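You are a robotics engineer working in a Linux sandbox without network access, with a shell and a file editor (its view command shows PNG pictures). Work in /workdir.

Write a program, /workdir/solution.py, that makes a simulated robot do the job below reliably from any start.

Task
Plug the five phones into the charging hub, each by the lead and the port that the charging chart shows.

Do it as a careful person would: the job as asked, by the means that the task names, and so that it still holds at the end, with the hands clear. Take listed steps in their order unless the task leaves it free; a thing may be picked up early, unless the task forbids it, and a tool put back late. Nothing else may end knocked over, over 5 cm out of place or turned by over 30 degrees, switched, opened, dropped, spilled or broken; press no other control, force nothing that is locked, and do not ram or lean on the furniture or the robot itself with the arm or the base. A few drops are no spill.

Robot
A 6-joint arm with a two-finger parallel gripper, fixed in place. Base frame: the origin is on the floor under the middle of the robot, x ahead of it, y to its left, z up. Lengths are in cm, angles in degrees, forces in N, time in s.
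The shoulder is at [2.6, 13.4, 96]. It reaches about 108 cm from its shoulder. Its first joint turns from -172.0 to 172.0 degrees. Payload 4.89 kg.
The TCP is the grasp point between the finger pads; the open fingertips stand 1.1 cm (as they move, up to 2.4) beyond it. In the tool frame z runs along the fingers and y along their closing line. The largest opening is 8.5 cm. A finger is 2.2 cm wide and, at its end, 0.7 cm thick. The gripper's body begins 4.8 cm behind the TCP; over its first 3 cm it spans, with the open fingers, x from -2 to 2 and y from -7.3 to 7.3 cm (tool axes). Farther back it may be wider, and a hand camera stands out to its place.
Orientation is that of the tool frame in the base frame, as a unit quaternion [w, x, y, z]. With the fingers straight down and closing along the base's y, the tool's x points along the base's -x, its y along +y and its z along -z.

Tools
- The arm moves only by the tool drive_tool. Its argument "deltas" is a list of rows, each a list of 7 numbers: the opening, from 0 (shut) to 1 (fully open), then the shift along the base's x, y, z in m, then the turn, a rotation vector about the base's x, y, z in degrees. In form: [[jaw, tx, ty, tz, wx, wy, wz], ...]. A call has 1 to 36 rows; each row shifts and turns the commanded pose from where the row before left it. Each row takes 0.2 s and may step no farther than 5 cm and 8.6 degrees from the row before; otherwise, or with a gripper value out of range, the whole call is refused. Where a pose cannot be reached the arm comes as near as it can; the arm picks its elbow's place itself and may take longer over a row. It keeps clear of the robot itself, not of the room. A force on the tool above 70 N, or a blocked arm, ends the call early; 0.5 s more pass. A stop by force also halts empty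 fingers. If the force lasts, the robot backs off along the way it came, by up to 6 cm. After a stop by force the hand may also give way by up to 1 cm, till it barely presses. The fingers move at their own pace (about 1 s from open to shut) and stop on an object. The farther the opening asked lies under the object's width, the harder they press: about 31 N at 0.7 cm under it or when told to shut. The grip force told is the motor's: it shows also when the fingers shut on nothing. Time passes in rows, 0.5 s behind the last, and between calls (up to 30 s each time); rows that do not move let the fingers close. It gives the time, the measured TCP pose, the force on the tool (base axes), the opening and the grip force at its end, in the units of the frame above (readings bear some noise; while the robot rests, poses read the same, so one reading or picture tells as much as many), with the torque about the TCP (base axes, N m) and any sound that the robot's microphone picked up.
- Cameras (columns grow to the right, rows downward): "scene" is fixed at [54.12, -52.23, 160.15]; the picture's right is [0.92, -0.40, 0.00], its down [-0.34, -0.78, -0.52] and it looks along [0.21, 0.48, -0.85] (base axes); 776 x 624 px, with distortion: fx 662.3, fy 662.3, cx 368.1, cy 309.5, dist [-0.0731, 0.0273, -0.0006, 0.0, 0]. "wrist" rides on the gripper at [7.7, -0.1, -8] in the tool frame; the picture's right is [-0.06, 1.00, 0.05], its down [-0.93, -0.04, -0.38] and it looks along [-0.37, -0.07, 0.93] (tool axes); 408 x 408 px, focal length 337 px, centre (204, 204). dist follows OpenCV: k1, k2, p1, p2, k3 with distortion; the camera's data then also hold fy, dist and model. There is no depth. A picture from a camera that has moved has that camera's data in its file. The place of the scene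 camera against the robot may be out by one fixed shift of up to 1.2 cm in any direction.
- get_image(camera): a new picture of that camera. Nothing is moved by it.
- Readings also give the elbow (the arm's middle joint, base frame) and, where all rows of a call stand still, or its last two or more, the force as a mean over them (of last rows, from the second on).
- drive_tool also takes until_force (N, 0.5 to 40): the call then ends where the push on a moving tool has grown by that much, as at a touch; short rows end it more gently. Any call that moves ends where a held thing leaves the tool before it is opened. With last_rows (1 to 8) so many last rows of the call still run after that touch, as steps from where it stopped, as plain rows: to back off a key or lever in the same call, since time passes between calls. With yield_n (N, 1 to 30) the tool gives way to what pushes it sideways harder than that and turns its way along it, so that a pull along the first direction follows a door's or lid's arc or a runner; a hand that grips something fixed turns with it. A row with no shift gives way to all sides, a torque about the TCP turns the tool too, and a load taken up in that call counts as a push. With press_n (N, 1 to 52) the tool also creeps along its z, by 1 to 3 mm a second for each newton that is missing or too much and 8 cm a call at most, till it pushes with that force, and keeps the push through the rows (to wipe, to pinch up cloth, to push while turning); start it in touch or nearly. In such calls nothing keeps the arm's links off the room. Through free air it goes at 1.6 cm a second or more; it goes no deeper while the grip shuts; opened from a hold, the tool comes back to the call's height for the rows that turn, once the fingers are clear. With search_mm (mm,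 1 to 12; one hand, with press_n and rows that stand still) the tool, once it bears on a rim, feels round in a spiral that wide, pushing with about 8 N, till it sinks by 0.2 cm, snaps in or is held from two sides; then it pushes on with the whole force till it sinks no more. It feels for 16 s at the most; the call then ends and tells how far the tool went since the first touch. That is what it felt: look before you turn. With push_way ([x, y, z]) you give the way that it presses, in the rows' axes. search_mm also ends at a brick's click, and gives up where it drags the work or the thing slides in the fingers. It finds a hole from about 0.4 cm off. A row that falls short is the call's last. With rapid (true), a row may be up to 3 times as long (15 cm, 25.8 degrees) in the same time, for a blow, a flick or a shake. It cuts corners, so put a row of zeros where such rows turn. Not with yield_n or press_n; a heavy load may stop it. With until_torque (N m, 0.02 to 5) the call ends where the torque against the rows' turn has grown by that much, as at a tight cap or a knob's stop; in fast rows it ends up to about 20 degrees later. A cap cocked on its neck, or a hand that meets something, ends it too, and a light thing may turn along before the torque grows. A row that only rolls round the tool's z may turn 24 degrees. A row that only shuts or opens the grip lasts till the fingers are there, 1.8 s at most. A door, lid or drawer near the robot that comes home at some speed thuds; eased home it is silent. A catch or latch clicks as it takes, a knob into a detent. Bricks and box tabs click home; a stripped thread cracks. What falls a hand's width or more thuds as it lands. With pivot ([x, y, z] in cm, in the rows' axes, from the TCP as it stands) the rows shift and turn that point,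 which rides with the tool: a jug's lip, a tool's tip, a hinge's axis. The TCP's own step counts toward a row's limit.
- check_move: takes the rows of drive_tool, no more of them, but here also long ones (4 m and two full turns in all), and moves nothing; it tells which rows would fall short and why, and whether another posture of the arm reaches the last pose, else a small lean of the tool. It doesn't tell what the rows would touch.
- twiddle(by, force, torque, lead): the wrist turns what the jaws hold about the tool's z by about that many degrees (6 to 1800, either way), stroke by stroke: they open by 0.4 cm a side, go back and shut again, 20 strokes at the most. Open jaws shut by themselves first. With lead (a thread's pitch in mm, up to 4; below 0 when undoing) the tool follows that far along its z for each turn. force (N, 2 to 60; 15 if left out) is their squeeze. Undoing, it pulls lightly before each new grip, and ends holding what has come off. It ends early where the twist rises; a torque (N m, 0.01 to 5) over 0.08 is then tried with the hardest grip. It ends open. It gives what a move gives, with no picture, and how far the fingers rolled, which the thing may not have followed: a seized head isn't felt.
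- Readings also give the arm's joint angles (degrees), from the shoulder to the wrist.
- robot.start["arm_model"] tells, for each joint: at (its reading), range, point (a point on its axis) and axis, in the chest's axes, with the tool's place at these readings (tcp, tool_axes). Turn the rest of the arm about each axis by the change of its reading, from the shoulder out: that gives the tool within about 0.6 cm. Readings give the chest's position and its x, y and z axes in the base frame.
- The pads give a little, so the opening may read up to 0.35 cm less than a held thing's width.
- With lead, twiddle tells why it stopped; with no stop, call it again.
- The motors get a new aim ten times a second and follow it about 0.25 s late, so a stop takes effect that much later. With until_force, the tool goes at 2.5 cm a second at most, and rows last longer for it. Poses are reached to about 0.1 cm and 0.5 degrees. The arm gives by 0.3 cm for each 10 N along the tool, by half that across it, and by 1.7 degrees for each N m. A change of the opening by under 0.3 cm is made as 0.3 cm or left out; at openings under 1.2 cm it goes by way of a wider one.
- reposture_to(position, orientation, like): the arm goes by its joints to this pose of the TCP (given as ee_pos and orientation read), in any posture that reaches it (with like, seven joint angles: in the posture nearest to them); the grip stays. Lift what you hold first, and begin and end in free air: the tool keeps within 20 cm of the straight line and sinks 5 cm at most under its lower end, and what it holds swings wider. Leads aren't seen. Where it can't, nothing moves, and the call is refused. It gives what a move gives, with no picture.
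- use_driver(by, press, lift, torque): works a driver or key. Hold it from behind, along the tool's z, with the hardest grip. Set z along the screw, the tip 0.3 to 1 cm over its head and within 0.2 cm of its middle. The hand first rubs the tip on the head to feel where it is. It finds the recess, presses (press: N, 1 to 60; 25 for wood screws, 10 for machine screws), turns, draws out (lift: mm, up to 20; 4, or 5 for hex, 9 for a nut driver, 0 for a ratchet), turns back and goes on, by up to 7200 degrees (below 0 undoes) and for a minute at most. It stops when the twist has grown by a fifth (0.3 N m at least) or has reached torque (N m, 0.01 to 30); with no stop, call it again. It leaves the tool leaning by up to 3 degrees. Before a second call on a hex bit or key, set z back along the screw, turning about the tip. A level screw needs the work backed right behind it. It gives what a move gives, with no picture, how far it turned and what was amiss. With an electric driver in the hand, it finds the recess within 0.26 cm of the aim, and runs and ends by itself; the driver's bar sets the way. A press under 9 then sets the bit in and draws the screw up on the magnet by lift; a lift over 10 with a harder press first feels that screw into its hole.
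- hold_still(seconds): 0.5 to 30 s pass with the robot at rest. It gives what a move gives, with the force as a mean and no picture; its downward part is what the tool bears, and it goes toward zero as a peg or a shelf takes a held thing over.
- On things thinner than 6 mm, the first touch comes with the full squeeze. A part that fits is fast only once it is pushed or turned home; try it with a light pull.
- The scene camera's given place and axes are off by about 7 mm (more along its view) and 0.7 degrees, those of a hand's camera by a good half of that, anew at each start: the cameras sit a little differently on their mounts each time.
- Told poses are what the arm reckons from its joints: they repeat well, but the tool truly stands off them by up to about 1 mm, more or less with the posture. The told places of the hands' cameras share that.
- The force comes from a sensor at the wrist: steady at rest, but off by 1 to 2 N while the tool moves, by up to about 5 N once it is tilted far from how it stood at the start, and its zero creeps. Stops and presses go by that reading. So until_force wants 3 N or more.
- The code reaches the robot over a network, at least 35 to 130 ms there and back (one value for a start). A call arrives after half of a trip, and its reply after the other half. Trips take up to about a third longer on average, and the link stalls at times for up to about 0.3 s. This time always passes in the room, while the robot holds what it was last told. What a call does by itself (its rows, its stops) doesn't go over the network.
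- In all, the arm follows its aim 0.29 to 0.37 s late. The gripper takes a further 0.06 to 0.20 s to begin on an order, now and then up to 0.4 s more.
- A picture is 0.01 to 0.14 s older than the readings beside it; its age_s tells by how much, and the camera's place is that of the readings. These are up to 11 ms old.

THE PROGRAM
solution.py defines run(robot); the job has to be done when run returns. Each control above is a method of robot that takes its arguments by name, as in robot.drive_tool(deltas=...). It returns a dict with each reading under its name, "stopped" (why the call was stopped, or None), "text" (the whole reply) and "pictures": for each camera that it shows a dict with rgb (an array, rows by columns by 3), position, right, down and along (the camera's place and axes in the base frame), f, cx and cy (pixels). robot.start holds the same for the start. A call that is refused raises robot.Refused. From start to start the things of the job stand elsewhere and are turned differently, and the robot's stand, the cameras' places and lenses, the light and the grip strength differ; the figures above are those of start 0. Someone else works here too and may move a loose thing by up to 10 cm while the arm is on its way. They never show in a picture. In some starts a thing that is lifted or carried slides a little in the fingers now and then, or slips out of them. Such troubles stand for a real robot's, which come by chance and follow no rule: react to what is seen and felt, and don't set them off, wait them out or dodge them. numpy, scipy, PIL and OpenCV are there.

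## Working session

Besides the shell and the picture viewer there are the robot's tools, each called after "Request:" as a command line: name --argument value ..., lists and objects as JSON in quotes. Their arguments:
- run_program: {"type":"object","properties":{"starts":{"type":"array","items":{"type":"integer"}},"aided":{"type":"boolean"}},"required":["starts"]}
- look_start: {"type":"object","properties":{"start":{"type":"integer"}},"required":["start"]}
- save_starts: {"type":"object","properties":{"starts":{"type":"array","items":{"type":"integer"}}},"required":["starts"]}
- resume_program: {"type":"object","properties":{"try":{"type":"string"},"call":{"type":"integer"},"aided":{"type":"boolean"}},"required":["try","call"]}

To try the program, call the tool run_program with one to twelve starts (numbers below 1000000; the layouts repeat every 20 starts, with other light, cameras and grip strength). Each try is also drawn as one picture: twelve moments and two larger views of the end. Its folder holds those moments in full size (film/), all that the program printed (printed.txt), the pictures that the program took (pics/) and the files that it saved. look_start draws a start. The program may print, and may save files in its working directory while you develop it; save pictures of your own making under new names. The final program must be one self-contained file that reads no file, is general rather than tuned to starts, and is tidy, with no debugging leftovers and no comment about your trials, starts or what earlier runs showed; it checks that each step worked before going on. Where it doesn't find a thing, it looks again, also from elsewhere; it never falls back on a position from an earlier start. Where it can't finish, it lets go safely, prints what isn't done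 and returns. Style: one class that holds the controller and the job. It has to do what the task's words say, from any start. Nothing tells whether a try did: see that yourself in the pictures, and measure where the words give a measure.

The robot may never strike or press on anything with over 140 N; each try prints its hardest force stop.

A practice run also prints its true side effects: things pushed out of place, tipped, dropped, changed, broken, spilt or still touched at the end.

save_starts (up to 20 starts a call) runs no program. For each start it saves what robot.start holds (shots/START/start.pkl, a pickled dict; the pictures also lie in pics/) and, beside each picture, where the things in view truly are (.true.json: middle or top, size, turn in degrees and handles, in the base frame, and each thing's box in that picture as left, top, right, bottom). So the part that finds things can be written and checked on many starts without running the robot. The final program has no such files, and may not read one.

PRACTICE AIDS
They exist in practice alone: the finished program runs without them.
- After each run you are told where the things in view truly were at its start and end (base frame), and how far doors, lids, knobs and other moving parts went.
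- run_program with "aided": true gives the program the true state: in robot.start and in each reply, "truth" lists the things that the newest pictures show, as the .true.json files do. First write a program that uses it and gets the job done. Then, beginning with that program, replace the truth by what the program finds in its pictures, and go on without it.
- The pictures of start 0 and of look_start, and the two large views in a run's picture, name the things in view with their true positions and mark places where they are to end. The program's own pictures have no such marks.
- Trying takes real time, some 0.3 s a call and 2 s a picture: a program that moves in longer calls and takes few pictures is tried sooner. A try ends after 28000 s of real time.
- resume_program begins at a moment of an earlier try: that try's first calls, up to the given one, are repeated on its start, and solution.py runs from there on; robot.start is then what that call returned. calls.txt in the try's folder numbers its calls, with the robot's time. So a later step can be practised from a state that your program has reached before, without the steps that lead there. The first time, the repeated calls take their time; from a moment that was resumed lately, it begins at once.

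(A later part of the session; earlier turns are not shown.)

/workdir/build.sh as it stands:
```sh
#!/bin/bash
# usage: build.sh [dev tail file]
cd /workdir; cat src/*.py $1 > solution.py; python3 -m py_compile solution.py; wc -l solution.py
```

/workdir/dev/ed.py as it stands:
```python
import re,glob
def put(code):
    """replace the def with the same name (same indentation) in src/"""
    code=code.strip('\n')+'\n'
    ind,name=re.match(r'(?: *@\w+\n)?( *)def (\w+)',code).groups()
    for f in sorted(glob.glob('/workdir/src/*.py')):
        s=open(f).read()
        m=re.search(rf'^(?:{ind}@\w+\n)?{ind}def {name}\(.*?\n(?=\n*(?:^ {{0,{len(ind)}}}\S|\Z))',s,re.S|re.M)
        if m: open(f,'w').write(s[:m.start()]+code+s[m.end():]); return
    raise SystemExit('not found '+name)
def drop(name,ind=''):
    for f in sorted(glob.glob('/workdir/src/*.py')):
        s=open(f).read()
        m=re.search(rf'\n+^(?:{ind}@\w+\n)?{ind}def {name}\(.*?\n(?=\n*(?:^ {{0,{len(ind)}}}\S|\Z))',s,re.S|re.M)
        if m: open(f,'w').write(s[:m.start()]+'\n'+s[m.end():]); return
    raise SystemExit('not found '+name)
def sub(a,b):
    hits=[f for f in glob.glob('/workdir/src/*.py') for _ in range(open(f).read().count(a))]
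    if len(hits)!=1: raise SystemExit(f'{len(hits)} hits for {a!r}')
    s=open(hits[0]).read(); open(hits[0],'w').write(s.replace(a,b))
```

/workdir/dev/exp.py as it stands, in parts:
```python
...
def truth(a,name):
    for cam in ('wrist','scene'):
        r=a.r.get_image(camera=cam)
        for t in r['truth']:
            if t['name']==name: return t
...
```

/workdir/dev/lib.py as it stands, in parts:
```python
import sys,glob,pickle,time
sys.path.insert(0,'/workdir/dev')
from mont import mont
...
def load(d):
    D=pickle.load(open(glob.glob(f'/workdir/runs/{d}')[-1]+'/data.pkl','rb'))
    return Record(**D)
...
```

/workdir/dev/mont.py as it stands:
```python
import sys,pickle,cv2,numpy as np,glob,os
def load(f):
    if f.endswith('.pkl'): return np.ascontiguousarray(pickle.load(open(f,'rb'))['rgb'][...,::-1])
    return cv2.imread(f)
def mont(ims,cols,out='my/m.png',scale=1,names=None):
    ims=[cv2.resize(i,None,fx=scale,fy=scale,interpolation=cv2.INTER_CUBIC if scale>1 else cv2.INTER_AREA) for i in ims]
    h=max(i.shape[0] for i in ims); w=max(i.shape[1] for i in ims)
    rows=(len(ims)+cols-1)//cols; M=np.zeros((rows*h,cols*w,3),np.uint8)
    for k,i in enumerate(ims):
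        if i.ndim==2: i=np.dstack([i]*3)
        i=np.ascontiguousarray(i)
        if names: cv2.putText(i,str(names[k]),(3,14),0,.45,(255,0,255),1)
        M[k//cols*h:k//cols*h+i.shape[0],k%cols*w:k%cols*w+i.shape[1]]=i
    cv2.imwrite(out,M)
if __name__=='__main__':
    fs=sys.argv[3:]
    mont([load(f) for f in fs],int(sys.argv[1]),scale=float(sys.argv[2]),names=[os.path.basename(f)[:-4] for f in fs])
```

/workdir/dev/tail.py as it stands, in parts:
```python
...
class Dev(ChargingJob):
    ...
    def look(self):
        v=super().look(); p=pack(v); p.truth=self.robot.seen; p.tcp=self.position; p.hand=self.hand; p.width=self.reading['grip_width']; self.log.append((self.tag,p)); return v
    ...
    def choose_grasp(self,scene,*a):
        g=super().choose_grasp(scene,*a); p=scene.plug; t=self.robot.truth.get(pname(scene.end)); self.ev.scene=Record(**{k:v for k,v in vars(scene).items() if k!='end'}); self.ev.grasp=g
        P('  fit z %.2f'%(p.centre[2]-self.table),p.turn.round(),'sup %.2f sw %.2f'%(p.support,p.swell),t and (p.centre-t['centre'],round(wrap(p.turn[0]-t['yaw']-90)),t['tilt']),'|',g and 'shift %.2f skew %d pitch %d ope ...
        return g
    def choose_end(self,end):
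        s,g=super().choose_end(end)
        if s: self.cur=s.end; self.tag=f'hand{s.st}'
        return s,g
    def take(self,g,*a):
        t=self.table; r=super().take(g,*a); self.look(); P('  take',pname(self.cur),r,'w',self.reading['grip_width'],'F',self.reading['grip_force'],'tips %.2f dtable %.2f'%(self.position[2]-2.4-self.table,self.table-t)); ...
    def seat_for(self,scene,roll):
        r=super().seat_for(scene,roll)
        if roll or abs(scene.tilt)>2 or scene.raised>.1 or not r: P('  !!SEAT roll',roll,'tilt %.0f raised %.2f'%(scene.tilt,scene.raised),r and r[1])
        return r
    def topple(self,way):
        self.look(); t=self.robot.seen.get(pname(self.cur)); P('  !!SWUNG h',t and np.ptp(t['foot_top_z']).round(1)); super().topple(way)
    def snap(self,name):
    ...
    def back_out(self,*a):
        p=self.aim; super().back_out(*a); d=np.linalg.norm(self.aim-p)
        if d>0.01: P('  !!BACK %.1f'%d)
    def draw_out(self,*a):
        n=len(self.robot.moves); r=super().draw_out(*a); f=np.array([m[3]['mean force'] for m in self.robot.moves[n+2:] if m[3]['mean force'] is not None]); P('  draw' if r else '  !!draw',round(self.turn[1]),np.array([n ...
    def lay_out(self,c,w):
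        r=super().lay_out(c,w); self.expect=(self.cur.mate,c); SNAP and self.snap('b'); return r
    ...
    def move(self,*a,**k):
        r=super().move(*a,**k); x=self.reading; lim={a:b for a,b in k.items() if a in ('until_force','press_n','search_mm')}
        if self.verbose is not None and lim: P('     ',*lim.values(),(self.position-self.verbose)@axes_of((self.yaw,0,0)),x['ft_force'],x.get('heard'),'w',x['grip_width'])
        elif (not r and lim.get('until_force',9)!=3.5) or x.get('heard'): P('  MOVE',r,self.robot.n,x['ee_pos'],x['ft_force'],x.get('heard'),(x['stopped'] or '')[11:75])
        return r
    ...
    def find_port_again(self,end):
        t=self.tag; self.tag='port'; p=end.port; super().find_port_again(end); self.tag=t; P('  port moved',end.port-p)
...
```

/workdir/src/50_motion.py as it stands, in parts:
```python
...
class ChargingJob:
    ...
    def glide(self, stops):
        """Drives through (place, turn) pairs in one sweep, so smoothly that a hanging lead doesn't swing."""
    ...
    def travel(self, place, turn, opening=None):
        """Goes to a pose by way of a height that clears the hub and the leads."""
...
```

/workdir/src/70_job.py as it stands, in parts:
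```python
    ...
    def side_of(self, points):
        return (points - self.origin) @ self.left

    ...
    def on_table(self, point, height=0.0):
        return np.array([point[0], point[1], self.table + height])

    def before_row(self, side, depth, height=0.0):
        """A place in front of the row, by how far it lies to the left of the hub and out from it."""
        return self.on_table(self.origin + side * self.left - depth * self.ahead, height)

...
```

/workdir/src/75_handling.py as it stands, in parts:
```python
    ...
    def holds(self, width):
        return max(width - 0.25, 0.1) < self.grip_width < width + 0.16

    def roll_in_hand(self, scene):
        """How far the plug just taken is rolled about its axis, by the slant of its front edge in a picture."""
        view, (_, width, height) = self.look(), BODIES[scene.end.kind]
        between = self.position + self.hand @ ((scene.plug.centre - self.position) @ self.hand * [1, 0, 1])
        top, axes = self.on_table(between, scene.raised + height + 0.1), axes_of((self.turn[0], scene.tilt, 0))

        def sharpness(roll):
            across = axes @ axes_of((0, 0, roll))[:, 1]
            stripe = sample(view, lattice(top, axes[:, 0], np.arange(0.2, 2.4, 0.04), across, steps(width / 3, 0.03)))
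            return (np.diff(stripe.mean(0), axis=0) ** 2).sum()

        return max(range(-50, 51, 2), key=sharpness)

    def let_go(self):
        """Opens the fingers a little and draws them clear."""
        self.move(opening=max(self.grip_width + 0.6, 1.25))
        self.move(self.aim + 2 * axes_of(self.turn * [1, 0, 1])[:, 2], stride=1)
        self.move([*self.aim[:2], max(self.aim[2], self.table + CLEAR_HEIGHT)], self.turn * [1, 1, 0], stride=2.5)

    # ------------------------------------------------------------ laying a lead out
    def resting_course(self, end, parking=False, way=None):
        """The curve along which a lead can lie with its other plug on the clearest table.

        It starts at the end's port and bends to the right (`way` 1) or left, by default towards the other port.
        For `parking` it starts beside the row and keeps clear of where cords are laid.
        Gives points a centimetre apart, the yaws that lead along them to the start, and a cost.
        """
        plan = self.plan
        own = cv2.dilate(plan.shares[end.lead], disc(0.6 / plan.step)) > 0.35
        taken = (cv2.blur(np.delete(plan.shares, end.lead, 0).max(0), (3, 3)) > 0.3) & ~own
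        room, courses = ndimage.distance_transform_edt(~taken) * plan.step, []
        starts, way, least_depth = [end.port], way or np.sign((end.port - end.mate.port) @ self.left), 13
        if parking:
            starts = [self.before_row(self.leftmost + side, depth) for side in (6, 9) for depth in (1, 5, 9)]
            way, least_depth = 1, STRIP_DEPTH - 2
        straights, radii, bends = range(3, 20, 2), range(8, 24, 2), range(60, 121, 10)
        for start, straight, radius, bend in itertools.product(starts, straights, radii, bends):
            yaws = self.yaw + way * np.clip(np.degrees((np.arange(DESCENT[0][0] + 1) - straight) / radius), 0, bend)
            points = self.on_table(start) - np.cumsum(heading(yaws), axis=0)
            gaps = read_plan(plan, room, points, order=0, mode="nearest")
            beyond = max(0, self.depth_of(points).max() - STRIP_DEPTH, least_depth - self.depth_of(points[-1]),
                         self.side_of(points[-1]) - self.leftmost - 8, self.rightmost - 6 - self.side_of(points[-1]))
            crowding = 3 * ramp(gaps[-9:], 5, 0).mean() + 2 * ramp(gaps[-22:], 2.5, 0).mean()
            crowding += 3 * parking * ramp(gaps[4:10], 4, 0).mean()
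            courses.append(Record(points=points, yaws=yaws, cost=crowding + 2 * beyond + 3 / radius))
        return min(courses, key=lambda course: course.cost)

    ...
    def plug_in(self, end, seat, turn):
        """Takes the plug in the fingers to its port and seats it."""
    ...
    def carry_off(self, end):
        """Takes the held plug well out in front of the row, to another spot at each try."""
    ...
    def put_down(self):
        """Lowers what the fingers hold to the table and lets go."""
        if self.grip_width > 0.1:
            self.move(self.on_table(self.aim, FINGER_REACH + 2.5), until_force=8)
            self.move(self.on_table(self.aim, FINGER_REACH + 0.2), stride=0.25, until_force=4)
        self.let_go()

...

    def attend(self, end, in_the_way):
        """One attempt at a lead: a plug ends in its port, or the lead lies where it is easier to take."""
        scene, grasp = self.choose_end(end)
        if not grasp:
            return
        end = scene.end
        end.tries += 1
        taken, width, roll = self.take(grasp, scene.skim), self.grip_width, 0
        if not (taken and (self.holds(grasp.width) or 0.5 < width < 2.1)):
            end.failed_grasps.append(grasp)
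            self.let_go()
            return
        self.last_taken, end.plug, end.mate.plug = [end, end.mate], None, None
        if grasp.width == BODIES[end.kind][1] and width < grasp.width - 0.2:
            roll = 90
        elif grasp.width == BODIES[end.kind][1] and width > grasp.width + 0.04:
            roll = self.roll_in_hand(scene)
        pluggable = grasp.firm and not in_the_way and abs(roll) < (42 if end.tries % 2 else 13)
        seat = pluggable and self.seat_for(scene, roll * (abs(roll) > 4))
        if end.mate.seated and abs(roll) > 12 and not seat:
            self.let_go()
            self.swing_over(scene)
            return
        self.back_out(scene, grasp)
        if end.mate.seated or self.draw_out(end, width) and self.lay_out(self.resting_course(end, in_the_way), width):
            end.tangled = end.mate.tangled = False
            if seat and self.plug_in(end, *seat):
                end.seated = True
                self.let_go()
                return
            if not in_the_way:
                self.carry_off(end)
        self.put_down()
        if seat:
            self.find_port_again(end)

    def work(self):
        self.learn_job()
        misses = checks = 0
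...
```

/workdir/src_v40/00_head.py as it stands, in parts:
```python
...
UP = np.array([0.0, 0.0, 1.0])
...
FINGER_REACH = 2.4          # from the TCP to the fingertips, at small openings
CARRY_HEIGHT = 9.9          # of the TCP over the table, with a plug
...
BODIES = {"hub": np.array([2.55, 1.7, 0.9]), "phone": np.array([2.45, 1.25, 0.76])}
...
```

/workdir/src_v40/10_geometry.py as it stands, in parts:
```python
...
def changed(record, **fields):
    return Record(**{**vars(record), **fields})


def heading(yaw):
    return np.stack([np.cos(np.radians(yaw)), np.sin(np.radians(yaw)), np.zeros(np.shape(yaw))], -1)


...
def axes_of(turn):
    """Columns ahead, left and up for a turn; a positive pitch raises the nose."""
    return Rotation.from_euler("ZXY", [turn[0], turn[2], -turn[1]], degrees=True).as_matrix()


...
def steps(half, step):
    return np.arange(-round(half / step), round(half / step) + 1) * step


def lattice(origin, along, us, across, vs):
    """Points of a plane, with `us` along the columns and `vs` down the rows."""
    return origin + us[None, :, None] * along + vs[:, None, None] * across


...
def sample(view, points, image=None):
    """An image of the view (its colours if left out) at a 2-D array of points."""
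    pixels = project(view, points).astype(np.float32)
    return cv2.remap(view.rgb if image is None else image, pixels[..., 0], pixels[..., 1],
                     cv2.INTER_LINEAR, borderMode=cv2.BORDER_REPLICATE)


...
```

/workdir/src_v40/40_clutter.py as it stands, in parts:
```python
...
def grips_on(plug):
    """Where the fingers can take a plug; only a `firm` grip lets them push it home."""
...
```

```bash
cd /workdir && cut -c1-190 runs/044_start4012/log.txt | head -50; echo; cut -c1-190 runs/045_start4014/log.txt | head -20; echo; sed -n '/^#12 /,$p' runs/023_start4012/log.txt | cut -c1-190 | head -60
```

```text
t 1030.6 origin [85.42 12.85 77.13] yaw 6.82 sides [7, -15, 4, 23, 0, -31, -4, 14, -7, -23]
#1 t=1041 call=15 green 
  11 small green plug side 26.5 depth 25.1 yaw 75  
  fit z 0.90 [ 78. -10.  -3.] sup 0.84 sw -0.06 (array([0.11, 0.12, 0.01]), 170, 81) | shift -0.32 skew 0 pitch 0 open 2.05 cost 0.0 
  take small green plug True w 0.73 F 33.8 tips 0.09 dtable 0.03
  fit z 0.87 [ 78. -10.  -3.] sup 0.84 sw -0.06 (array([ 0.01,  0.12, -0.29]), 87, 81) | shift -0.08 skew 179 pitch 0 open 2.05 cost 4.0 LOOSE
  take small green plug True w 1.36 F 33.7 tips 0.10 dtable 0.00
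  !!SWUNG h 2.2
  NOT SEATED
#2 t=1140 call=86 green 
  21 small green plug side -26.0 depth 28.2 yaw -135  
  fit z 0.86 [-139.  -13.   15.] sup 0.86 sw -0.08 (array([-0.03, -0.05, -0.  ]), 166, 77) | shift -0.35 skew 0 pitch 0 open 2.05 cost 0.0 
  take small green plug True w 1.4 F 34.0 tips 0.05 dtable 0.00
  fit z 0.86 [-139.  -13.   15.] sup 0.86 sw -0.08 (array([-0.03, -0.15, -0.1 ]), 170, 78) | shift -0.05 skew -180 pitch 0 open 2.05 cost 4.0 LOOSE
  take small green plug True w 1.4 F 33.7 tips 0.10 dtable -0.01
  !!SWUNG h 2.4
  MOVE False 143 [57.72, 35.86, 76.48] [-0.4, -0.7, 3.5] None row 15: the force on the tool changed by as much as was asked; t
  NOT SEATED
#3 t=1245 call=161 green 
  31 small green plug side 26.2 depth 26.0 yaw 75  
  fit z 0.83 [ 82. -11.  -6.] sup 0.84 sw -0.05 (array([ 0.09,  0.17, -0.04]), 170, 79) | shift -0.33 skew 0 pitch 0 open 2.05 cost 0.0 
  take small green plug True w 1.36 F 33.5 tips 0.12 dtable 0.00
  fit z 0.83 [ 82. -11.  -6.] sup 0.84 sw -0.05 (array([ 0.09,  0.17, -0.04]), 169, 79) | shift -0.07 skew -179 pitch 0 open 2.05 cost 4.0 LOOSE
  take small green plug True w 1.36 F 34.1 tips 0.07 dtable 0.00
  !!SWUNG h 2.1
  NOT SEATED
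#4 t=1350 call=236 green 
  41 small green plug side -27.0 depth 27.1 yaw -120  
  fit z 0.81 [-121.   -9.   -2.] sup 0.92 sw -0.07 (array([-0.01, -0.11,  0.04]), 175, 79) | shift -0.29 skew 0 pitch 0 open 2.05 cost 0.0 
  take small green plug True w 1.4 F 33.4 tips 0.08 dtable 0.00
  fit z 0.81 [-121.   -9.   -2.] sup 0.92 sw -0.07 (array([-0.01, -0.11,  0.04]), 176, 79) | shift -0.11 skew -180 pitch 0 open 2.05 cost 4.0 LOOSE
  take small green plug True w 1.4 F 33.8 tips 0.11 dtable 0.01
  !!SWUNG h 2.2
  MOVE False 290 [57.06, 35.86, 76.55] [-1.5, -1.2, 2.3] None row 18: the force on the tool changed by as much as was asked; t
  NOT SEATED
#5 t=1450 call=308 green 
  51 small green plug side 26.3 depth 26.0 yaw 75  
  fit z 0.83 [ 81. -12.  -6.] sup 0.87 sw -0.05 (array([ 0.13,  0.15, -0.03]), 170, 78) | shift -0.35 skew 0 pitch 0 open 2.05 cost 0.0 
  take small green plug True w 1.36 F 33.7 tips 0.13 dtable -0.02
  fit z 0.85 [ 81. -12.  -6.] sup 0.87 sw -0.05 (array([ 0.03,  0.15, -0.03]), 169, 78) | shift -0.05 skew -180 pitch 0 open 2.05 cost 4.0 LOOSE
  take small green plug True w 1.36 F 34.0 tips 0.09 dtable 0.03
  !!SWUNG h 2.1
  NOT SEATED

t 431.9 origin [ 77.85 -11.99  76.77] yaw -2.67 sides [7, -14, 4, 23, 0, -32, -4, 14, -7, -23]
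#1 t=442 call=15 green 
  11 wide green plug side -1.6 depth 17.0 yaw -112  
  fit z 0.92 [-115.   -0.   13.] sup 0.75 sw -0.07 (array([ 0.05, -0.05,  0.04]), -179, 90) | shift -0.20 skew 0 pitch 0 open 2.50 cost 0.0 
  take wide green plug True w 0.88 F 42.9 tips 0.08 dtable -0.01
  fit z 0.93 [-115.   -0.   13.] sup 0.75 sw -0.07 (array([ 0.05,  0.05, -0.16]), -75, 89) | shift -0.20 skew -180 pitch 0 open 2.50 cost 4.0 LOOSE
  take wide green plug True w 0.88 F 42.9 tips 0.05 dtable -0.02
  MOVE False 59 [40.61, 27.17, 83.3] [1.1, -0.6, -0.5] None row 1: the force on the tool changed by as much as was asked; th
  MOVE False 60 [40.68, 27.14, 83.37] [0.4, 0.8, -0.9] None row 1: the force on the tool changed by as much as was asked; th
  !!SWUNG h 4.3
  MOVE False 66 [43.19, 27.54, 82.91] [0.7, 0.4, -0.7] None row 3: the force on the tool passed its limit at 70 N (the readi
  MOVE False 67 [43.2, 27.52, 82.93] [0.0, 0.3, 0.0] None row 2: the force on the tool changed by as much as was asked; th
  NOT SEATED
  SURVEY? 2 wide green plug None ([42.2, 21.3, 61.2], 21, [58.9, 63.4])
#2 t=528 call=85 black 
  21 wide black plug side -15.2 depth 5.6 yaw 22  
  fit z 0.39 [19. -4. -0.] sup 0.80 sw -0.06 (array([-0.07,  0.06, -0.02]), 0, 90) | shift -0.20 skew 0 pitch 0 open 2.50 cost 0.0 
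  take wide black plug True w 1.68 F 42.7 tips 0.08 dtable 0.01
  draw 68 [0.3 0.2 0.5 0.8 0.6 0.3 0.6 0.4 0.6 0.6 0.6 0.6] False
    held -93.0 [ 0.22  0.02 -2.15] 94 to home [-1.62 -0.05 -0.08]

#12 t=1030 call=836 green
  121 small green plug side 26.5 depth 25.1 yaw 75  
  fit z 0.87 [ 78. -10.  -0.] sup 0.86 sw -0.06 (array([ 0.1 ,  0.13, -0.02]), 170, 81) | shift -0.32 skew 0 pitch 0 open 2.05 cost 0.0 
  take small green plug True w 0.73 F 33.8 tips 0.10 dtable 0.02
  !!TOPPLE 90
  MOVE False 873 [59.68, 39.43, 76.69] [-1.1, -0.2, 1.3] None row 10: the force on the tool changed by as much as was asked; t
  NOT SEATED
#13 t=1102 call=891 green
  131 small green plug side 27.9 depth 23.4 yaw 75  
  fit z 0.82 [ 83. -11.  -6.] sup 0.88 sw -0.05 (array([ 0.05,  0.13, -0.05]), 171, 80) | shift -0.34 skew 0 pitch 0 open 2.05 cost 0.0 
  take small green plug True w 1.36 F 34.3 tips 0.09 dtable 0.01
  !!TOPPLE -48
  NOT SEATED
#14 t=1174 call=948 green
  141 small green plug side 22.3 depth 25.0 yaw 75  
  fit z 0.88 [ 84. -17. -13.] sup 0.94 sw -0.06 (array([0.06, 0.18, 0.02]), 177, 75) | shift -0.40 skew 0 pitch 0 open 2.05 cost 0.0 
  take small green plug True w 1.4 F 34.0 tips 0.12 dtable -0.02
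  !!SEAT roll -28 tilt -17 raised 0.50 [15.4  18.36 26.65]
    held 104.0 [ 0.26 -0.04 -1.56] 93 to home [-1.49 -0.04  0.  ]
      7 [-0.56  0.01 -0.01] [-2.0, -0.7, 1.0] None w 1.4
      13 [-0.56  0.02 -0.  ] [-2.4, -1.0, 0.9] None w 1.4
      7 [-0.57 -0.01  0.02] [-2.2, -0.7, 0.8] None w 1.4
      13 [-0.57 -0.02  0.02] [-2.4, -0.5, 0.3] None w 1.4
      7 [-0.57  0.03 -0.1 ] [-2.3, -0.9, -0.1] None w 1.4
      13 [-0.57  0.02 -0.09] [-2.4, -0.9, 0.8] None w 1.4
      7 [-0.64 -0.01  0.2 ] [-2.4, 0.0, 0.8] None w 1.4
      13 [-0.62 -0.01  0.23] [-2.4, -0.2, 0.6] None w 1.4
      7 [-0.58  0.13  0.05] [-2.3, -0.3, 0.3] None w 1.4
      13 [-0.57  0.08  0.05] [-2.5, -0.9, 0.4] None w 1.4
      7 [-0.5  -0.1  -0.02] [-1.9, -0.5, 0.7] None w 1.4
      13 [-0.45 -0.13 -0.  ] [-1.9, -1.1, 0.6] None w 1.4
      7 [-0.5   0.02 -0.26] [-1.8, -0.4, 0.5] None w 1.19
      13 [-0.49  0.02 -0.26] [-1.9, -0.6, 0.8] None w 1.19
      7 [-0.58  0.03  0.35] [-1.6, -0.7, 0.8] None w 1.19
      13 [-0.58  0.02  0.37] [-2.1, -0.7, 0.9] None w 1.19
  !!  after 105.0 [ 0.29 -0.02 -1.53] 98 to home [-1.3  -0.07  0.4 ]
  !!TOPPLE -28
  port moved [0. 0. 0.]
  NOT SEATED
#15 t=1348 call=1075 green
  151 small green plug side 26.7 depth 25.0 yaw 82  
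  fit z 0.99 [ 87. -11.  12.] sup 0.88 sw -0.08 (array([-0.01,  0.11,  0.11]), 173, 74) | shift -0.33 skew 0 pitch 0 open 2.05 cost 0.0 
  take small green plug True w 1.4 F 33.8 tips 0.10 dtable 0.01
  !!SEAT roll -28 tilt -11 raised 0.61 [12.42 11.79 27.39]
    held 104.0 [ 0.16 -0.01 -1.6 ] 87 to home [-1.49 -0.04 -0.1 ]
      7 [-0.58 -0.07  0.03] [-1.7, -0.7, 0.4] None w 1.4
      13 [-0.59 -0.08 -0.01] [-1.8, -0.7, 1.5] None w 1.4
      7 [-0.53  0.02  0.13] [-2.1, -0.4, 0.7] None w 1.4
      13 [-0.52  0.01  0.15] [-2.4, -0.8, 0.5] None w 1.4
      7 [-0.58 -0.02 -0.04] [-1.8, -0.8, 0.4] None w 1.4
      13 [-0.58 -0.03 -0.03] [-1.9, -0.5, 0.4] None w 1.4
      7 [-0.52 -0.02  0.21] [-2.6, -0.2, 0.6] None w 1.4
      13 [-0.5  -0.04  0.24] [-2.0, -0.3, 0.8] None w 1.4
      7 [-0.54  0.08  0.15] [-2.5, -0.4, 0.6] None w 1.4
      13 [-0.52  0.05  0.13] [-2.2, -0.8, 1.1] None w 1.4
      7 [-0.52 -0.08  0.13] [-2.0, -0.3, 0.3] None w 1.4
      13 [-0.51 -0.09  0.15] [-2.0, -0.2, 0.4] None w 1.4
      7 [-0.58 -0.04 -0.19] [-2.3, -0.4, 1.0] None w 1.4
      13 [-0.57 -0.04 -0.18] [-2.9, -0.3, 0.5] None w 1.4
      7 [-0.53  0.    0.34] [-2.6, -0.1, 0.6] None w 1.4
```

```bash
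cd /workdir && diff src_v40/75_handling.py src/75_handling.py | head -220
```

```text
44c44
<     def choose_grasp(self, scene):
---
>     def choose_grasp(self, scene, grips):
51c51
<         options = itertools.product(grips_on(scene.plug), pitches, skews, slacks, (False, True))
---
>         options = itertools.product(grips, pitches, skews, slacks, (False, True))
116c116
<     def resting_course(self, end, parking=False):
---
>     def resting_course(self, end, parking=False, way=None):
119c119,120
<         It starts at the end's port; for `parking`, beside the row and clear of where cords are laid.
---
>         It starts at the end's port and bends to the right (`way` 1) or left, by default towards the other port.
>         For `parking` it starts beside the row and keeps clear of where cords are laid.
126c127
<         starts, way, least_depth = [end.port], np.sign(self.side_of(end.port) - self.side_of(end.mate.port)), 13
---
>         starts, way, least_depth = [end.port], way or np.sign((end.port - end.mate.port) @ self.left), 13
152c153
<     def draw_out(self, width, most_pull):
---
>     def draw_out(self, end, width):
157c158
<         start, turn, forces = self.aim, self.turn, []
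---
>         start, turn, forces, most_pull = self.aim, self.turn, [], 0.9 + 0.3 * end.tries
162c163,166
<         for height in (15, 16.5, 18, 20, 22, 24, 26, 28, 31, 35, 41, 49, DESCENT[0][1] + FINGER_REACH):
---
>         heights = [15, 16.5, 18, 20, 22, 24, 26, 28, 31, 35, 41, 49, DESCENT[0][1] + FINGER_REACH]
>         if end.tangled:
>             heights[10:] = [height for height in range(38, 90, 3) if self.reaches(over + height * UP, self.turn)]
>         for height in heights:
192c196,197
<         return (place, turn) if self.room_round(fingers) > 0 else None
---
>         wrist = place + 25 * hand[:, 2]
>         return (place, turn) if self.room_round(fingers) > 0 and self.past_row(wrist) < SIDE_ROOM else None
249,251c254,256
<     def topple(self, roll):
<         """Tips over the plug just put down, with the side of the shut fingers, so that it loses its roll."""
<         way, over = np.sign(roll) * heading(self.turn[0] + 90), self.on_table(self.aim, FINGER_REACH + 1.0)
---
>     def topple(self, way):
>         """Tips over the plug just put down, if it stands on its side, with the side of the shut fingers."""
>         over = self.on_table(self.aim, FINGER_REACH + 1.0)
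256a262,279
>     def swing_over(self, scene):
>         """Takes a rolled plug from the front and lays its cord to the other side of the port that it comes from.
> 
>         A cord bent against its set twists its plug; bent the other way it lets the plug lie flat.
>         """
>         grips = [changed(grip, yaw=grip.yaw + 180, firm=False, cost=4 + grip.cost) for grip in grips_on(scene.plug)]
>         grasp, fixed = self.choose_grasp(scene, grips), scene.end.mate
>         if not (grasp and self.take(grasp, scene.skim) and self.grip_width > 0.1):
>             self.let_go()
>             return
>         way = np.sign((scene.plug.centre - fixed.port) @ self.left)
>         course = self.resting_course(fixed, way=way)
>         self.move(self.on_table(self.aim, CARRY_HEIGHT), stride=1.5)
>         self.glide([(self.before_row(self.side_of(fixed.port), 30, 22), (self.yaw, 0, 0)),
>                     (self.on_table(course.points[-6], CARRY_HEIGHT), (course.yaws[-6], 0, 0))])
>         self.put_down()
>         self.topple(way * heading(self.turn[0] + 90))
> 
343c366
<             grasp = scene and self.choose_grasp(scene)
---
>             grasp = scene and self.choose_grasp(scene, grips_on(scene.plug))
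361a385
>         self.last_taken, end.plug, end.mate.plug = [end, end.mate], None, None
363c387
<             roll = 90 * (-1) ** end.tries
---
>             roll = 90
366,367c390,395
<         seat = grasp.firm and not in_the_way and abs(roll) < 42 and self.seat_for(scene, roll * (abs(roll) > 4))
<         end.plug = end.mate.plug = None
---
>         pluggable = grasp.firm and not in_the_way and abs(roll) < (42 if end.tries % 2 else 13)
>         seat = pluggable and self.seat_for(scene, roll * (abs(roll) > 4))
>         if end.mate.seated and abs(roll) > 12 and not seat:
>             self.let_go()
>             self.swing_over(scene)
>             return
369,370c397
<         if end.mate.seated or (self.draw_out(width, most_pull=0.9 + 0.3 * end.tries)
<                                and self.lay_out(self.resting_course(end, in_the_way), width)):
---
>         if end.mate.seated or self.draw_out(end, width) and self.lay_out(self.resting_course(end, in_the_way), width):
379,380d405
<         if end.mate.seated and abs(roll) > 12:
<             self.topple(roll)
```

```bash
cd /workdir && cut -c1-200 runs/041_start7023/log.txt | head -70; ls dev; ls runs/041_start7023 runs/044_start4012; sed -n '/^#16 /,$p' runs/023_start4012/log.txt | grep -v '^      ' | cut -c1-190 | head -30
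```

```text
t 1020.3 origin [71.64  5.71 76.51] yaw 4.66 sides [7, -14, 4, 23, 0, -32, -4, 14, -7, -23]
  11 small black plug side 26.5 depth 23.1 yaw 68  
  fit z 0.65 [74.  2.  0.] sup 0.81 sw -0.03 (array([ 0.03,  0.22, -0.13]), 1, 90) | shift -0.20 skew 0 pitch 0 open 2.05 cost 0.0 
  take small black plug True w 0.8 F 31.2 tips 0.09 dtable 0.03
    down ('h 1.4', 'foot -0.0', 91, -94.0, array([ -0.2,  -0. , -10.8]))
    -1 ('h 1.4', 'foot -0.0', 92, -93.0, array([-0.1,  1.1, -2.7]))
    -0.5 ('h 1.4', 'foot -0.0', 91, -92.0, array([-0.1,  1.1, -2.8]))
    0 ('h 1.4', 'foot -0.0', 91, -90.0, array([-0.1,  1.1, -2.7]))
    0.4 ('h 1.4', 'foot -0.0', 91, -88.0, array([-0.2,  1.1, -2.7]))
    0.8 ('h 1.4', 'foot -0.0', 91, -87.0, array([-0.1,  1. , -2.7]))
    after ('h 1.5', 'foot -0.0', 90, 1.0, array([ -0. ,   1.3, -10.6]))
  21 small black plug side 26.3 depth 26.1 yaw 90  
  fit z 0.58 [91.  2. -2.] sup 0.88 sw 0.02 (array([-0.  ,  0.18, -0.17]), 0, 90) | shift -0.20 skew 0 pitch 0 open 2.05 cost 0.0 
  take small black plug True w 1.4 F 30.1 tips 0.08 dtable 0.00
    down ('h 1.5', 'foot -0.0', 90, -5.0, array([  0.1,   0.1, -10.7]))
    -1 ('h 1.6', 'foot -0.0', 90, -7.0, array([ 0. , -0.9, -2.6]))
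    -0.5 ('h 1.4', 'foot -0.0', 90, -8.0, array([-0.1, -0.9, -2.7]))
    0 ('h 1.2', 'foot -0.0', 90, -9.0, array([-0.1, -0.5, -2.8]))
    0.4 ('h 1.1', 'foot -0.0', 90, -9.0, array([-0.1, -0.2, -2.9]))
    0.8 ('h 1.1', 'foot -0.0', 90, -9.0, array([-0.1,  0.2, -2.9]))
    after ('h 1.5', 'foot -0.0', 90, -10.0, array([  0. ,   0.9, -10.7]))
  31 small black plug side 26.2 depth 23.9 yaw 75  
  fit z 0.76 [80.  1. -2.] sup 0.83 sw -0.04 (array([0.05, 0.25, 0.01]), 0, 90) | shift -0.20 skew 0 pitch 0 open 2.05 cost 0.0 
  take small black plug True w 0.8 F 30.4 tips 0.08 dtable 0.01
    down ('h 1.5', 'foot -0.1', 90, 97.0, array([ -0. ,   0.1, -10.7]))
  41 small black plug side 17.4 depth 12.0 yaw 8  
  fit z 0.27 [ 7. -1.  9.] sup 0.68 sw -0.01 (array([ 0.2 ,  0.23, -0.47]), -180, 90) | shift -0.20 skew 0 pitch 0 open 2.05 cost 0.0 
  take small black plug True w 0.8 F 30.6 tips 0.13 dtable -0.03
    down ('h 1.4', 'foot -0.0', 90, 65.0, array([ -0.1,   0. , -10.8]))
  51 small black plug side 8.5 depth 14.5 yaw -22  
  fit z 0.47 [-24.   1.  -5.] sup 0.57 sw -0.09 (array([ 0.21,  0.06, -0.2 ]), -179, 90) | shift -0.20 skew 0 pitch 0 open 2.05 cost 1.9 SWEEP
  MOVE False 271 [56.91, 12.92, 75.6] [0.5, 0.4, -0.3] None row 3: the force on the tool changed by as much as was asked; th
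  take small black plug False w 2.08 F 0.2 tips 0.87 dtable 0.00
    down ('h 1.8', 'foot -0.1', 98, 96.0, array([-11.2,  -7.6, -10.6]))
  61 small black plug side 10.7 depth 13.4 yaw 0  
  fit z 0.71 [4. 4. 9.] sup 0.69 sw 0.02 (array([ 0.16,  0.12, -0.06]), 178, 98) | shift -0.20 skew 0 pitch 0 open 2.05 cost 2.2 SWEEP
  MOVE False 320 [57.26, 15.23, 75.52] [1.3, 0.3, -0.6] None row 3: the force on the tool changed by as much as was asked; th
  take small black plug True w 0.0 F 24.5 tips 0.81 dtable 0.00
    down ('h 1.2', 'foot -0.1', 95, 108.0, array([-27.2,  13.4, -11.6]))
#7 t=1396 call=346 black 
  71 small black plug side 9.3 depth 13.1 yaw 22  
  fit z 0.35 [18.  3.  2.] sup 0.73 sw 0.01 (array([ 0.18,  0.14, -0.12]), -180, 95) | shift -0.20 skew 0 pitch 0 open 2.05 cost 1.9 SWEEP
  take small black plug True w 1.32 F 30.5 tips 0.11 dtable 0.01
    held 95.0 [-0.03  0.02 -2.02] 95 to home [-1.57  0.07  0.11]
      7 [-0.57  0.1  -0.01] [0.9, 1.1, -0.1] None w 1.32
      13 [-0.59  0.07 -0.03] [-0.1, 0.4, -0.6] None w 1.32
      7 [-0.58  0.1   0.16] [0.4, 0.7, -0.6] None w 1.32
      13 [-0.59  0.08  0.17] [-0.1, 0.6, -1.4] None w 1.32
      7 [-0.38  0.07 -0.19] [0.0, 0.8, -1.6] None w 1.32
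      13 [ 0.03  0.04 -0.17] [0.7, 1.1, -2.4] snap w 1.32
    after 95.0 [-0.01 -0.07 -2.05] 95 to home [-0.17 -0.04 -0.09]
b1.py
b2.py
b3.py
ba0.py
ba1.py
base.py
brief.py
cal0.pkl
collect.py
ed.py
ev.py
exp.py
hand.pkl
hv.py
lib.py
mkresume.py
mont.py
mv.py
odd.sh
sv.py
t1.py
t10.py
t11.py
t2.py
t3.py
t4.py
t5.py
t6.py
t7.py
t8.py
t9.py
tail.py
tail_r.py
runs/041_start7023:
calls.txt
data.pkl
film
film.png
log.txt
pics
printed.txt
solution.py

runs/044_start4012:
calls.txt
data.pkl
film
film.png
log.txt
pics
printed.txt
solution.py
#16 t=1514 call=1194 green
  161 small green plug side 29.8 depth 23.0 yaw 82  
  fit z 0.91 [ 90. -10.  10.] sup 0.90 sw -0.08 (array([0.03, 0.18, 0.04]), 175, 75) | shift -0.30 skew 0 pitch 0 open 2.05 cost 0.0 
  take small green plug True w 1.36 F 33.8 tips 0.12 dtable 0.01
  !!SEAT roll -24 tilt -9 raised 0.53 [10.59  9.32 23.47]
    held 103.0 [ 0.19 -0.03 -1.69] 85 to home [-1.61 -0.13 -0.1 ]
    after 101.0 [ 0.15 -0.05 -1.54] 84 to home [-1.3  -0.07  0.5 ]
  !!TOPPLE -24
  port moved [0. 0. 0.]
  NOT SEATED
Traceback (most recent call last):
  File "solution.py", line 1472, in run
    try: j.work(); j.withdraw()
  File "solution.py", line 1351, in work
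    self.attend(end)
    ~~~~~~~~~~~^^^^^
  File "solution.py", line 1413, in attend
    if self.reading['time']>LIMIT: raise RuntimeError('dev time limit')
RuntimeError: dev time limit
```

```bash
cd /workdir && cat dev/sv.py; cd dev && python3 sv.py 044_start4012:1,2,3,4
```

```text
from lib import *
# top view mosaics of surveys: run:step ...
def top(D,step,size=7):
    vs=V(D,f'survey{step}'); a,l=heading(D.yaw),heading(D.yaw+90)
    pts=lattice(np.r_[D.origin[:2],D.table+.5],-l,np.arange(-44,48,1/size),-a,np.arange(-3,34,1/size)); best=np.zeros(pts.shape[:2]); im=np.zeros(pts.shape,np.float32)
    for v in vs:
        w=in_sight(v,pts)/np.linalg.norm(pts-v.position,axis=2); m=w>best; im[m]=sample(v,pts)[m]; best=np.maximum(best,w)
    return bgr(im)
if __name__=='__main__':
    ims=[]
    for a in sys.argv[1:]:
        r,st=a.split(':'); D=load(r)
        ims+=[label(top(D,int(s)),f'{r} {s}') for s in st.split(',')]
    mont(ims,2)
```

View /workdir/my/m.png

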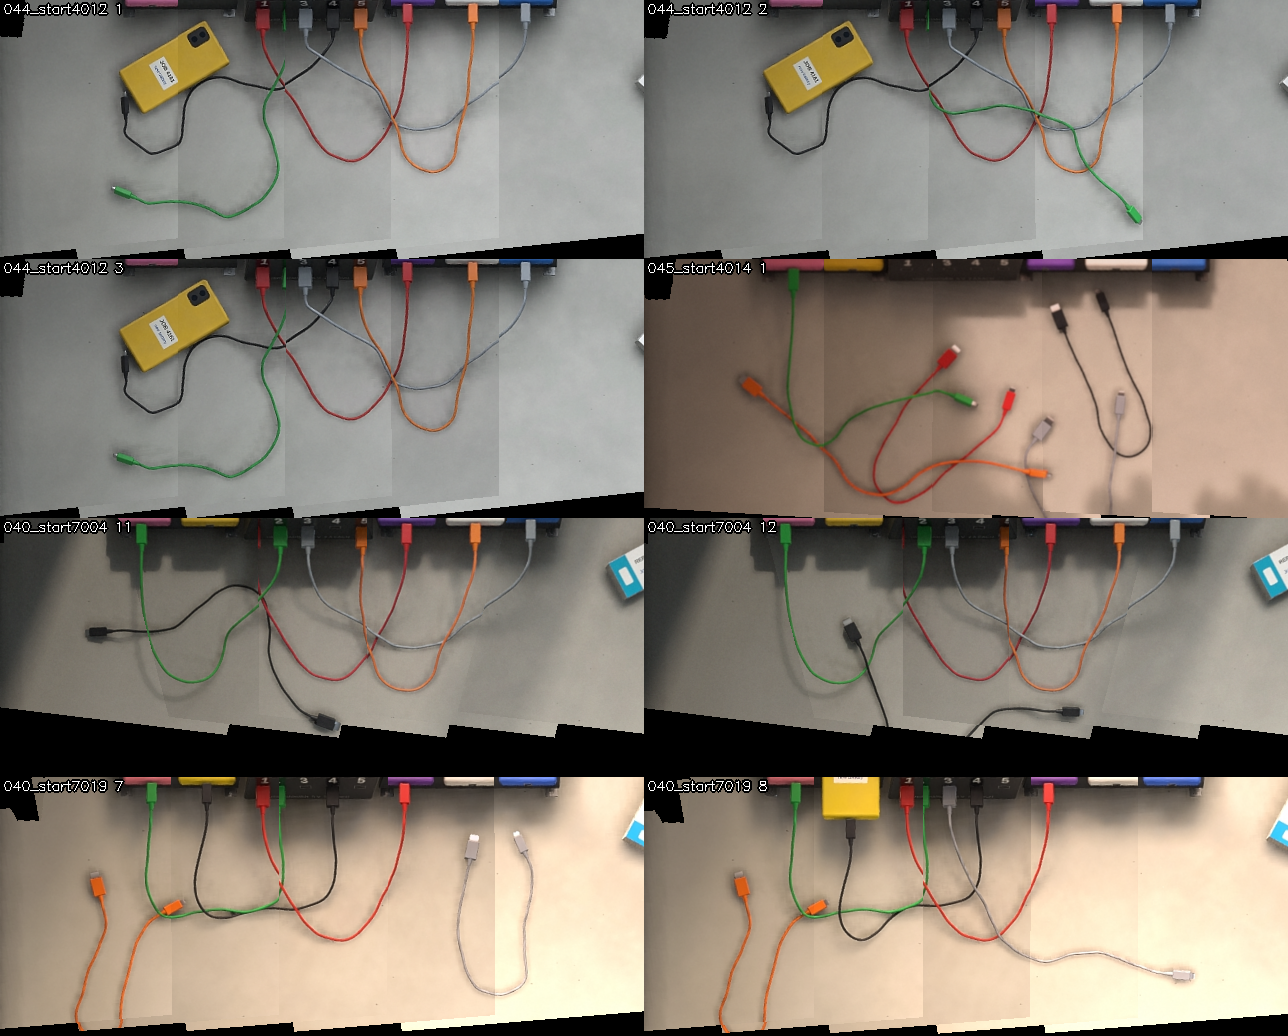

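```bash
cd /workdir && grep -H -E 'SEAT roll -?[1-9]|TOPPLE' runs/0{15,23,26,38,40}_*/log.txt | cut -c6-120
```

```text
023_start4012/log.txt:  !!TOPPLE 90
023_start4012/log.txt:  !!TOPPLE -48
023_start4012/log.txt:  !!SEAT roll -28 tilt -17 raised 0.50 [15.4  18.36 26.65]
023_start4012/log.txt:  !!TOPPLE -28
023_start4012/log.txt:  !!SEAT roll -28 tilt -11 raised 0.61 [12.42 11.79 27.39]
023_start4012/log.txt:  !!TOPPLE -28
023_start4012/log.txt:  !!SEAT roll -24 tilt -9 raised 0.53 [10.59  9.32 23.47]
023_start4012/log.txt:  !!TOPPLE -24
026_start4003/log.txt:  !!SEAT roll 22 tilt 0 raised -0.00 None
026_start4014/log.txt:  !!TOPPLE 90
038_start4003/log.txt:  !!SEAT roll 10 tilt -24 raised 0.68 [  4.61  24.23 -10.01]
038_start4017/log.txt:  !!SEAT roll 6 tilt 0 raised -0.00 [ 2.62  0.07 -5.91]
038_start6005/log.txt:  !!SEAT roll 10 tilt -7 raised 0.26 [ -3.3    6.74 -10.23]
040_start7003/log.txt:  !!TOPPLE -90
040_start7018/log.txt:  !!SEAT roll 14 tilt 0 raised 0.23 [  0.11   0.1  -14.06]
040_start7023/log.txt:  !!SEAT roll -36 tilt 0 raised 0.04 None
040_start7023/log.txt:  !!TOPPLE -36
040_start7023/log.txt:  !!TOPPLE 90
040_start7023/log.txt:  !!TOPPLE -90
040_start7023/log.txt:  !!TOPPLE 90
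040_start7023/log.txt:  !!TOPPLE -90
040_start7023/log.txt:  !!TOPPLE 90
040_start7023/log.txt:  !!TOPPLE -90
```

```bash
cd /workdir && cp -r src src_v45 && cat > /tmp/e.py <<'EOF'
import sys; sys.path.insert(0,'/workdir/dev')
from ed import *
put('''
    def topple(self, roll):
        """Tips over the plug just put down, with the side of the shut fingers, so that it loses its roll."""
        way, over = np.sign(roll) * heading(self.turn[0] + 90), self.on_table(self.aim, FINGER_REACH + 1.0)
        self.travel(over - 2.7 * way + 3 * UP, self.turn, 0)
        if self.move(over - 2.7 * way, stride=0.3, until_force=4):
            self.move(over + 0.8 * way, stride=0.2, until_force=4)
        self.let_go()
''')
put('''
    def swing_over(self, scene, roll):
        """Lays the cord of a rolled plug to the other side of its port; tells whether there is room for that.

        A cord bent against its set twists its plug; bent the other way it lets the plug lie flat.
        """
        fixed = scene.end.mate
        course = self.resting_course(fixed, way=np.sign((scene.plug.centre - fixed.port) @ self.left))
        if course.beyond > 1:
            return False
        self.let_go()
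        from_front = [changed(grip, yaw=grip.yaw + 180, firm=False) for grip in grips_on(scene.plug) if grip.firm]
        grasp = self.choose_grasp(scene, from_front)
        if not (grasp and self.take(grasp, scene.skim) and self.grip_width > 0.1):
            self.let_go()
            return True
        self.move(self.on_table(self.aim, CARRY_HEIGHT), stride=1.5)
        self.glide([(self.before_row(self.side_of(fixed.port), 30, 22), (self.yaw, 0, 0)),
                    (self.on_table(course.points[-6], CARRY_HEIGHT), (course.yaws[-6], 0, 0))])
        self.put_down()
        self.topple(-roll)
        return True
''')
sub('''            courses.append(Record(points=points, yaws=yaws, cost=crowding + 2 * beyond + 3 / radius))''',
'''            courses.append(Record(points=points, yaws=yaws, beyond=beyond, cost=crowding + 2 * beyond + 3 / radius))''')
sub('''        Gives points a centimetre apart, the yaws that lead along them to the start, and a cost.''',
'''        Gives points a centimetre apart, the yaws that lead along them to the start, how far it strays
        beyond the strip of table in front of the row, and a cost.''')
put('''
    def roll_in_hand(self, scene):
        """How far the plug just taken is rolled about its axis, by its width and the slant of its front edge."""
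        end, (_, width, height) = scene.end, BODIES[scene.end.kind]
        if self.grip_width < width - 0.2:
            return np.sign((end.mate.port - end.port) @ self.left) * (90 if end.tries % 3 else -90)
        if self.grip_width <= width + 0.04:
            return 0
        view = self.look()
        between = self.position + self.hand @ ((scene.plug.centre - self.position) @ self.hand * [1, 0, 1])
        top, axes = self.on_table(between, scene.raised + height + 0.1), axes_of((self.turn[0], scene.tilt, 0))

        def sharpness(roll):
            across = axes @ axes_of((0, 0, roll))[:, 1]
            stripe = sample(view, lattice(top, axes[:, 0], np.arange(0.2, 2.4, 0.04), across, steps(width / 3, 0.03)))
            return (np.diff(stripe.mean(0), axis=0) ** 2).sum()

        return max(range(-50, 51, 2), key=sharpness)
''')
put('''
    def attend(self, end, in_the_way):
        """One attempt at a lead: a plug ends in its port, or the lead lies where it is easier to take."""
        scene, grasp = self.choose_end(end)
        if not grasp:
            return
        end = scene.end
        end.tries += 1
        taken, width = self.take(grasp, scene.skim), self.grip_width
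        if not (taken and (self.holds(grasp.width) or 0.5 < width < 2.1)):
            end.failed_grasps.append(grasp)
            self.let_go()
            return
        self.last_taken, end.plug, end.mate.plug = [end, end.mate], None, None
        by_body = grasp.width == BODIES[end.kind][1]
        if by_body and not end.mate.seated and abs(width - BODIES[end.mate.kind][1]) < 0.11:
            end = scene.end = end.mate
        roll = self.roll_in_hand(scene) if by_body else 0
        pluggable = grasp.firm and not in_the_way and abs(roll) < (42 if end.tries % 2 else 13)
        seat = pluggable and self.seat_for(scene, roll * (abs(roll) > 4))
        twisted = end.mate.seated and abs(roll) > 12
        if twisted and not seat and end.tries % 3 == 2 and self.swing_over(scene, roll):
            return
        self.back_out(scene, grasp)
        if end.mate.seated or self.draw_out(end, width) and self.lay_out(self.resting_course(end, in_the_way), width):
            end.tangled = end.mate.tangled = False
            if seat and self.plug_in(end, *seat):
                end.seated = True
                self.let_go()
                return
            if not in_the_way:
                self.carry_off(end)
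        self.put_down()
        if twisted:
            self.topple(roll)
        if seat:
            self.find_port_again(end)
''')
EOF
python3 /tmp/e.py && sed -i 's/def topple(self,way):/def topple(self,roll):/; s/!!SWUNG h'"'"',/!!TOPPLE h'"'"',roll,/; s/super().topple(way)/super().topple(roll)/' dev/tail.py && grep -n -A1 'def topple' dev/tail.py && ./build.sh dev/tail.py && cd dev && cat > /tmp/q.py <<'EOF'
import sys; sys.path.insert(0,'/workdir/dev')
from lib import *
D=load('040_start7019'); last=None
for tag,v in D.log:
    t=[x for k,x in v.truth.items() if 'yellow' in k]
    if t:
        c=(tuple(t[0]['centre']),t[0].get('tilt'))
        if c!=last: print(tag,t[0]['name'],c,v.truth.get('small black plug',{}).get('centre'))
        last=c
EOF
python3 /tmp/q.py
```

```text
62:    def topple(self,roll):
63-        self.look(); t=self.robot.seen.get(pname(self.cur)); P('  !!TOPPLE h',roll,t and np.ptp(t['foot_top_z']).round(1)); super().topple(roll)
1635 solution.py
station yellow phone ((85.0, 27.0, 77.6), 0) [71.9, -9.9, 73.7]
hand41 yellow phone ((85.1, 27.0, 77.6), 0) [76.2, 26.4, 77.5]
hand71 yellow phone ((80.5, 26.7, 77.6), 0) [71.7, 26.1, 77.5]
check10 yellow phone ((85.1, 26.9, 77.6), 0) [76.2, 26.3, 77.5]
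```

```bash
cd /workdir && cat > /tmp/q.py <<'EOF'
import sys; sys.path.insert(0,'/workdir/dev')
from lib import *
D=load('040_start7019'); last=None
for tag,v in D.log:
    if tag in ('survey7','close71','close72','hand71','hand61','survey8'):
        print(tag,v.tcp.round(1),v.truth.get('yellow phone',{}).get('centre'),v.truth.get('small black plug',{}).get('centre'))
EOF
python3 /tmp/q.py; cat runs/040_start7019/printed.txt | tail -5; grep -il 'someone\|moved by' runs/*/printed.txt | head; cat > /tmp/q2.py <<'EOF'
import sys,glob,os; sys.path.insert(0,'/workdir/dev')
from lib import *
for r in sorted(glob.glob('/workdir/runs/0[1-4]*')):
    r=os.path.basename(r)
    if r[:3] not in ('015','023','026','038','040'): continue
    try: D=load(r)
    except Exception as e: continue
    last={}
    for tag,v in D.log:
        for k,t in v.truth.items():
            if 'plug' in k or 'lead' in k or 'cord' in k: continue
            c=np.array(t['centre'])
            if k in last and np.linalg.norm(c-last[k][0])>0.6: print(r,last[k][1],'->',tag,k,(c-last[k][0]).round(1))
            last[k]=(c,tag)
EOF
python3 /tmp/q2.py
```

```text
hand61 [52.4 27.9 75.8] [85.1, 27.0, 77.6] [76.2, 26.4, 77.5]
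hand61 [74.3 19.1 79.4] [85.1, 27.0, 77.6] [76.2, 26.4, 77.5]
hand61 [76.2 19.2 79.5] [85.1, 27.0, 77.6] [76.2, 26.4, 77.5]
survey7 [ 66.4  38.  100.5] None [76.2, 26.4, 77.5]
survey7 [ 67.5  22.6 100.5] [85.1, 27.0, 77.6] [76.2, 26.4, 77.5]
survey7 [ 68.6   7.3 100.5] None [76.2, 26.4, 77.5]
survey7 [ 69.7  -8.1 100.6] None [76.2, 26.4, 77.5]
survey7 [ 70.8 -23.4 100.5] None [76.2, 26.4, 77.5]
close71 [ 77.9 -12.5  85.1] None [76.2, 26.4, 77.5]
close71 [76.1 -5.  85.5] None [76.2, 26.4, 77.5]
close71 [71.1 -9.4 86. ] None [76.2, 26.4, 77.5]
close71 [ 75.7 -18.6  85.8] None [76.2, 26.4, 77.5]
hand71 [ 72.3 -11.5  75.8] None [76.2, 26.4, 77.5]
hand71 [75.  12.2 79.5] [85.1, 27.0, 77.6] [76.2, 26.4, 77.5]
hand71 [76.7 12.2 79.5] [80.5, 26.7, 77.6] [71.7, 26.1, 77.5]
survey8 [ 66.4  38.1 100.6] [80.5, 26.7, 77.6] [71.7, 26.1, 77.5]
survey8 [ 67.5  22.7 100.5] [80.5, 26.7, 77.6] [71.7, 26.1, 77.5]
survey8 [ 68.6   7.3 100.6] None [71.7, 26.1, 77.5]
survey8 [ 69.6  -8.  100.5] None [71.7, 26.1, 77.5]
survey8 [ 70.7 -23.4 100.5] None [71.7, 26.1, 77.5]
seated 10 steps 11
023_start4012 hand101 -> port yellow phone [-15.4   0.4  -3.4]
023_start4012 hand111 -> hand111 yellow phone [ 0.4  2.7 -0.2]
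026_start215 hand31 -> hand31 purple phone [0.6 0.1 0. ]
026_start4017 hand101 -> hand111 white phone [-9.3 -0.4 -0.8]
038_start4003 hand91 -> survey10 blue phone [-3.1 -0.2  0. ]
038_start4003 hand101 -> survey11 blue phone [-1.3 -0.1  0. ]
038_start4003 hand131 -> survey14 blue phone [-2.9 -0.2 -0.4]
038_start4003 hand141 -> survey15 blue phone [-3.2 -0.1 -0.9]
038_start4003 hand151 -> survey16 blue phone [-0.6  0.  -0.1]
038_start6015 hand31 -> hand31 purple phone [0.6 0.1 0. ]
040_start7019 hand71 -> hand71 yellow phone [-4.6 -0.3  0. ]
040_start7019 check10 -> check10 yellow phone [4.6 0.2 0. ]
```

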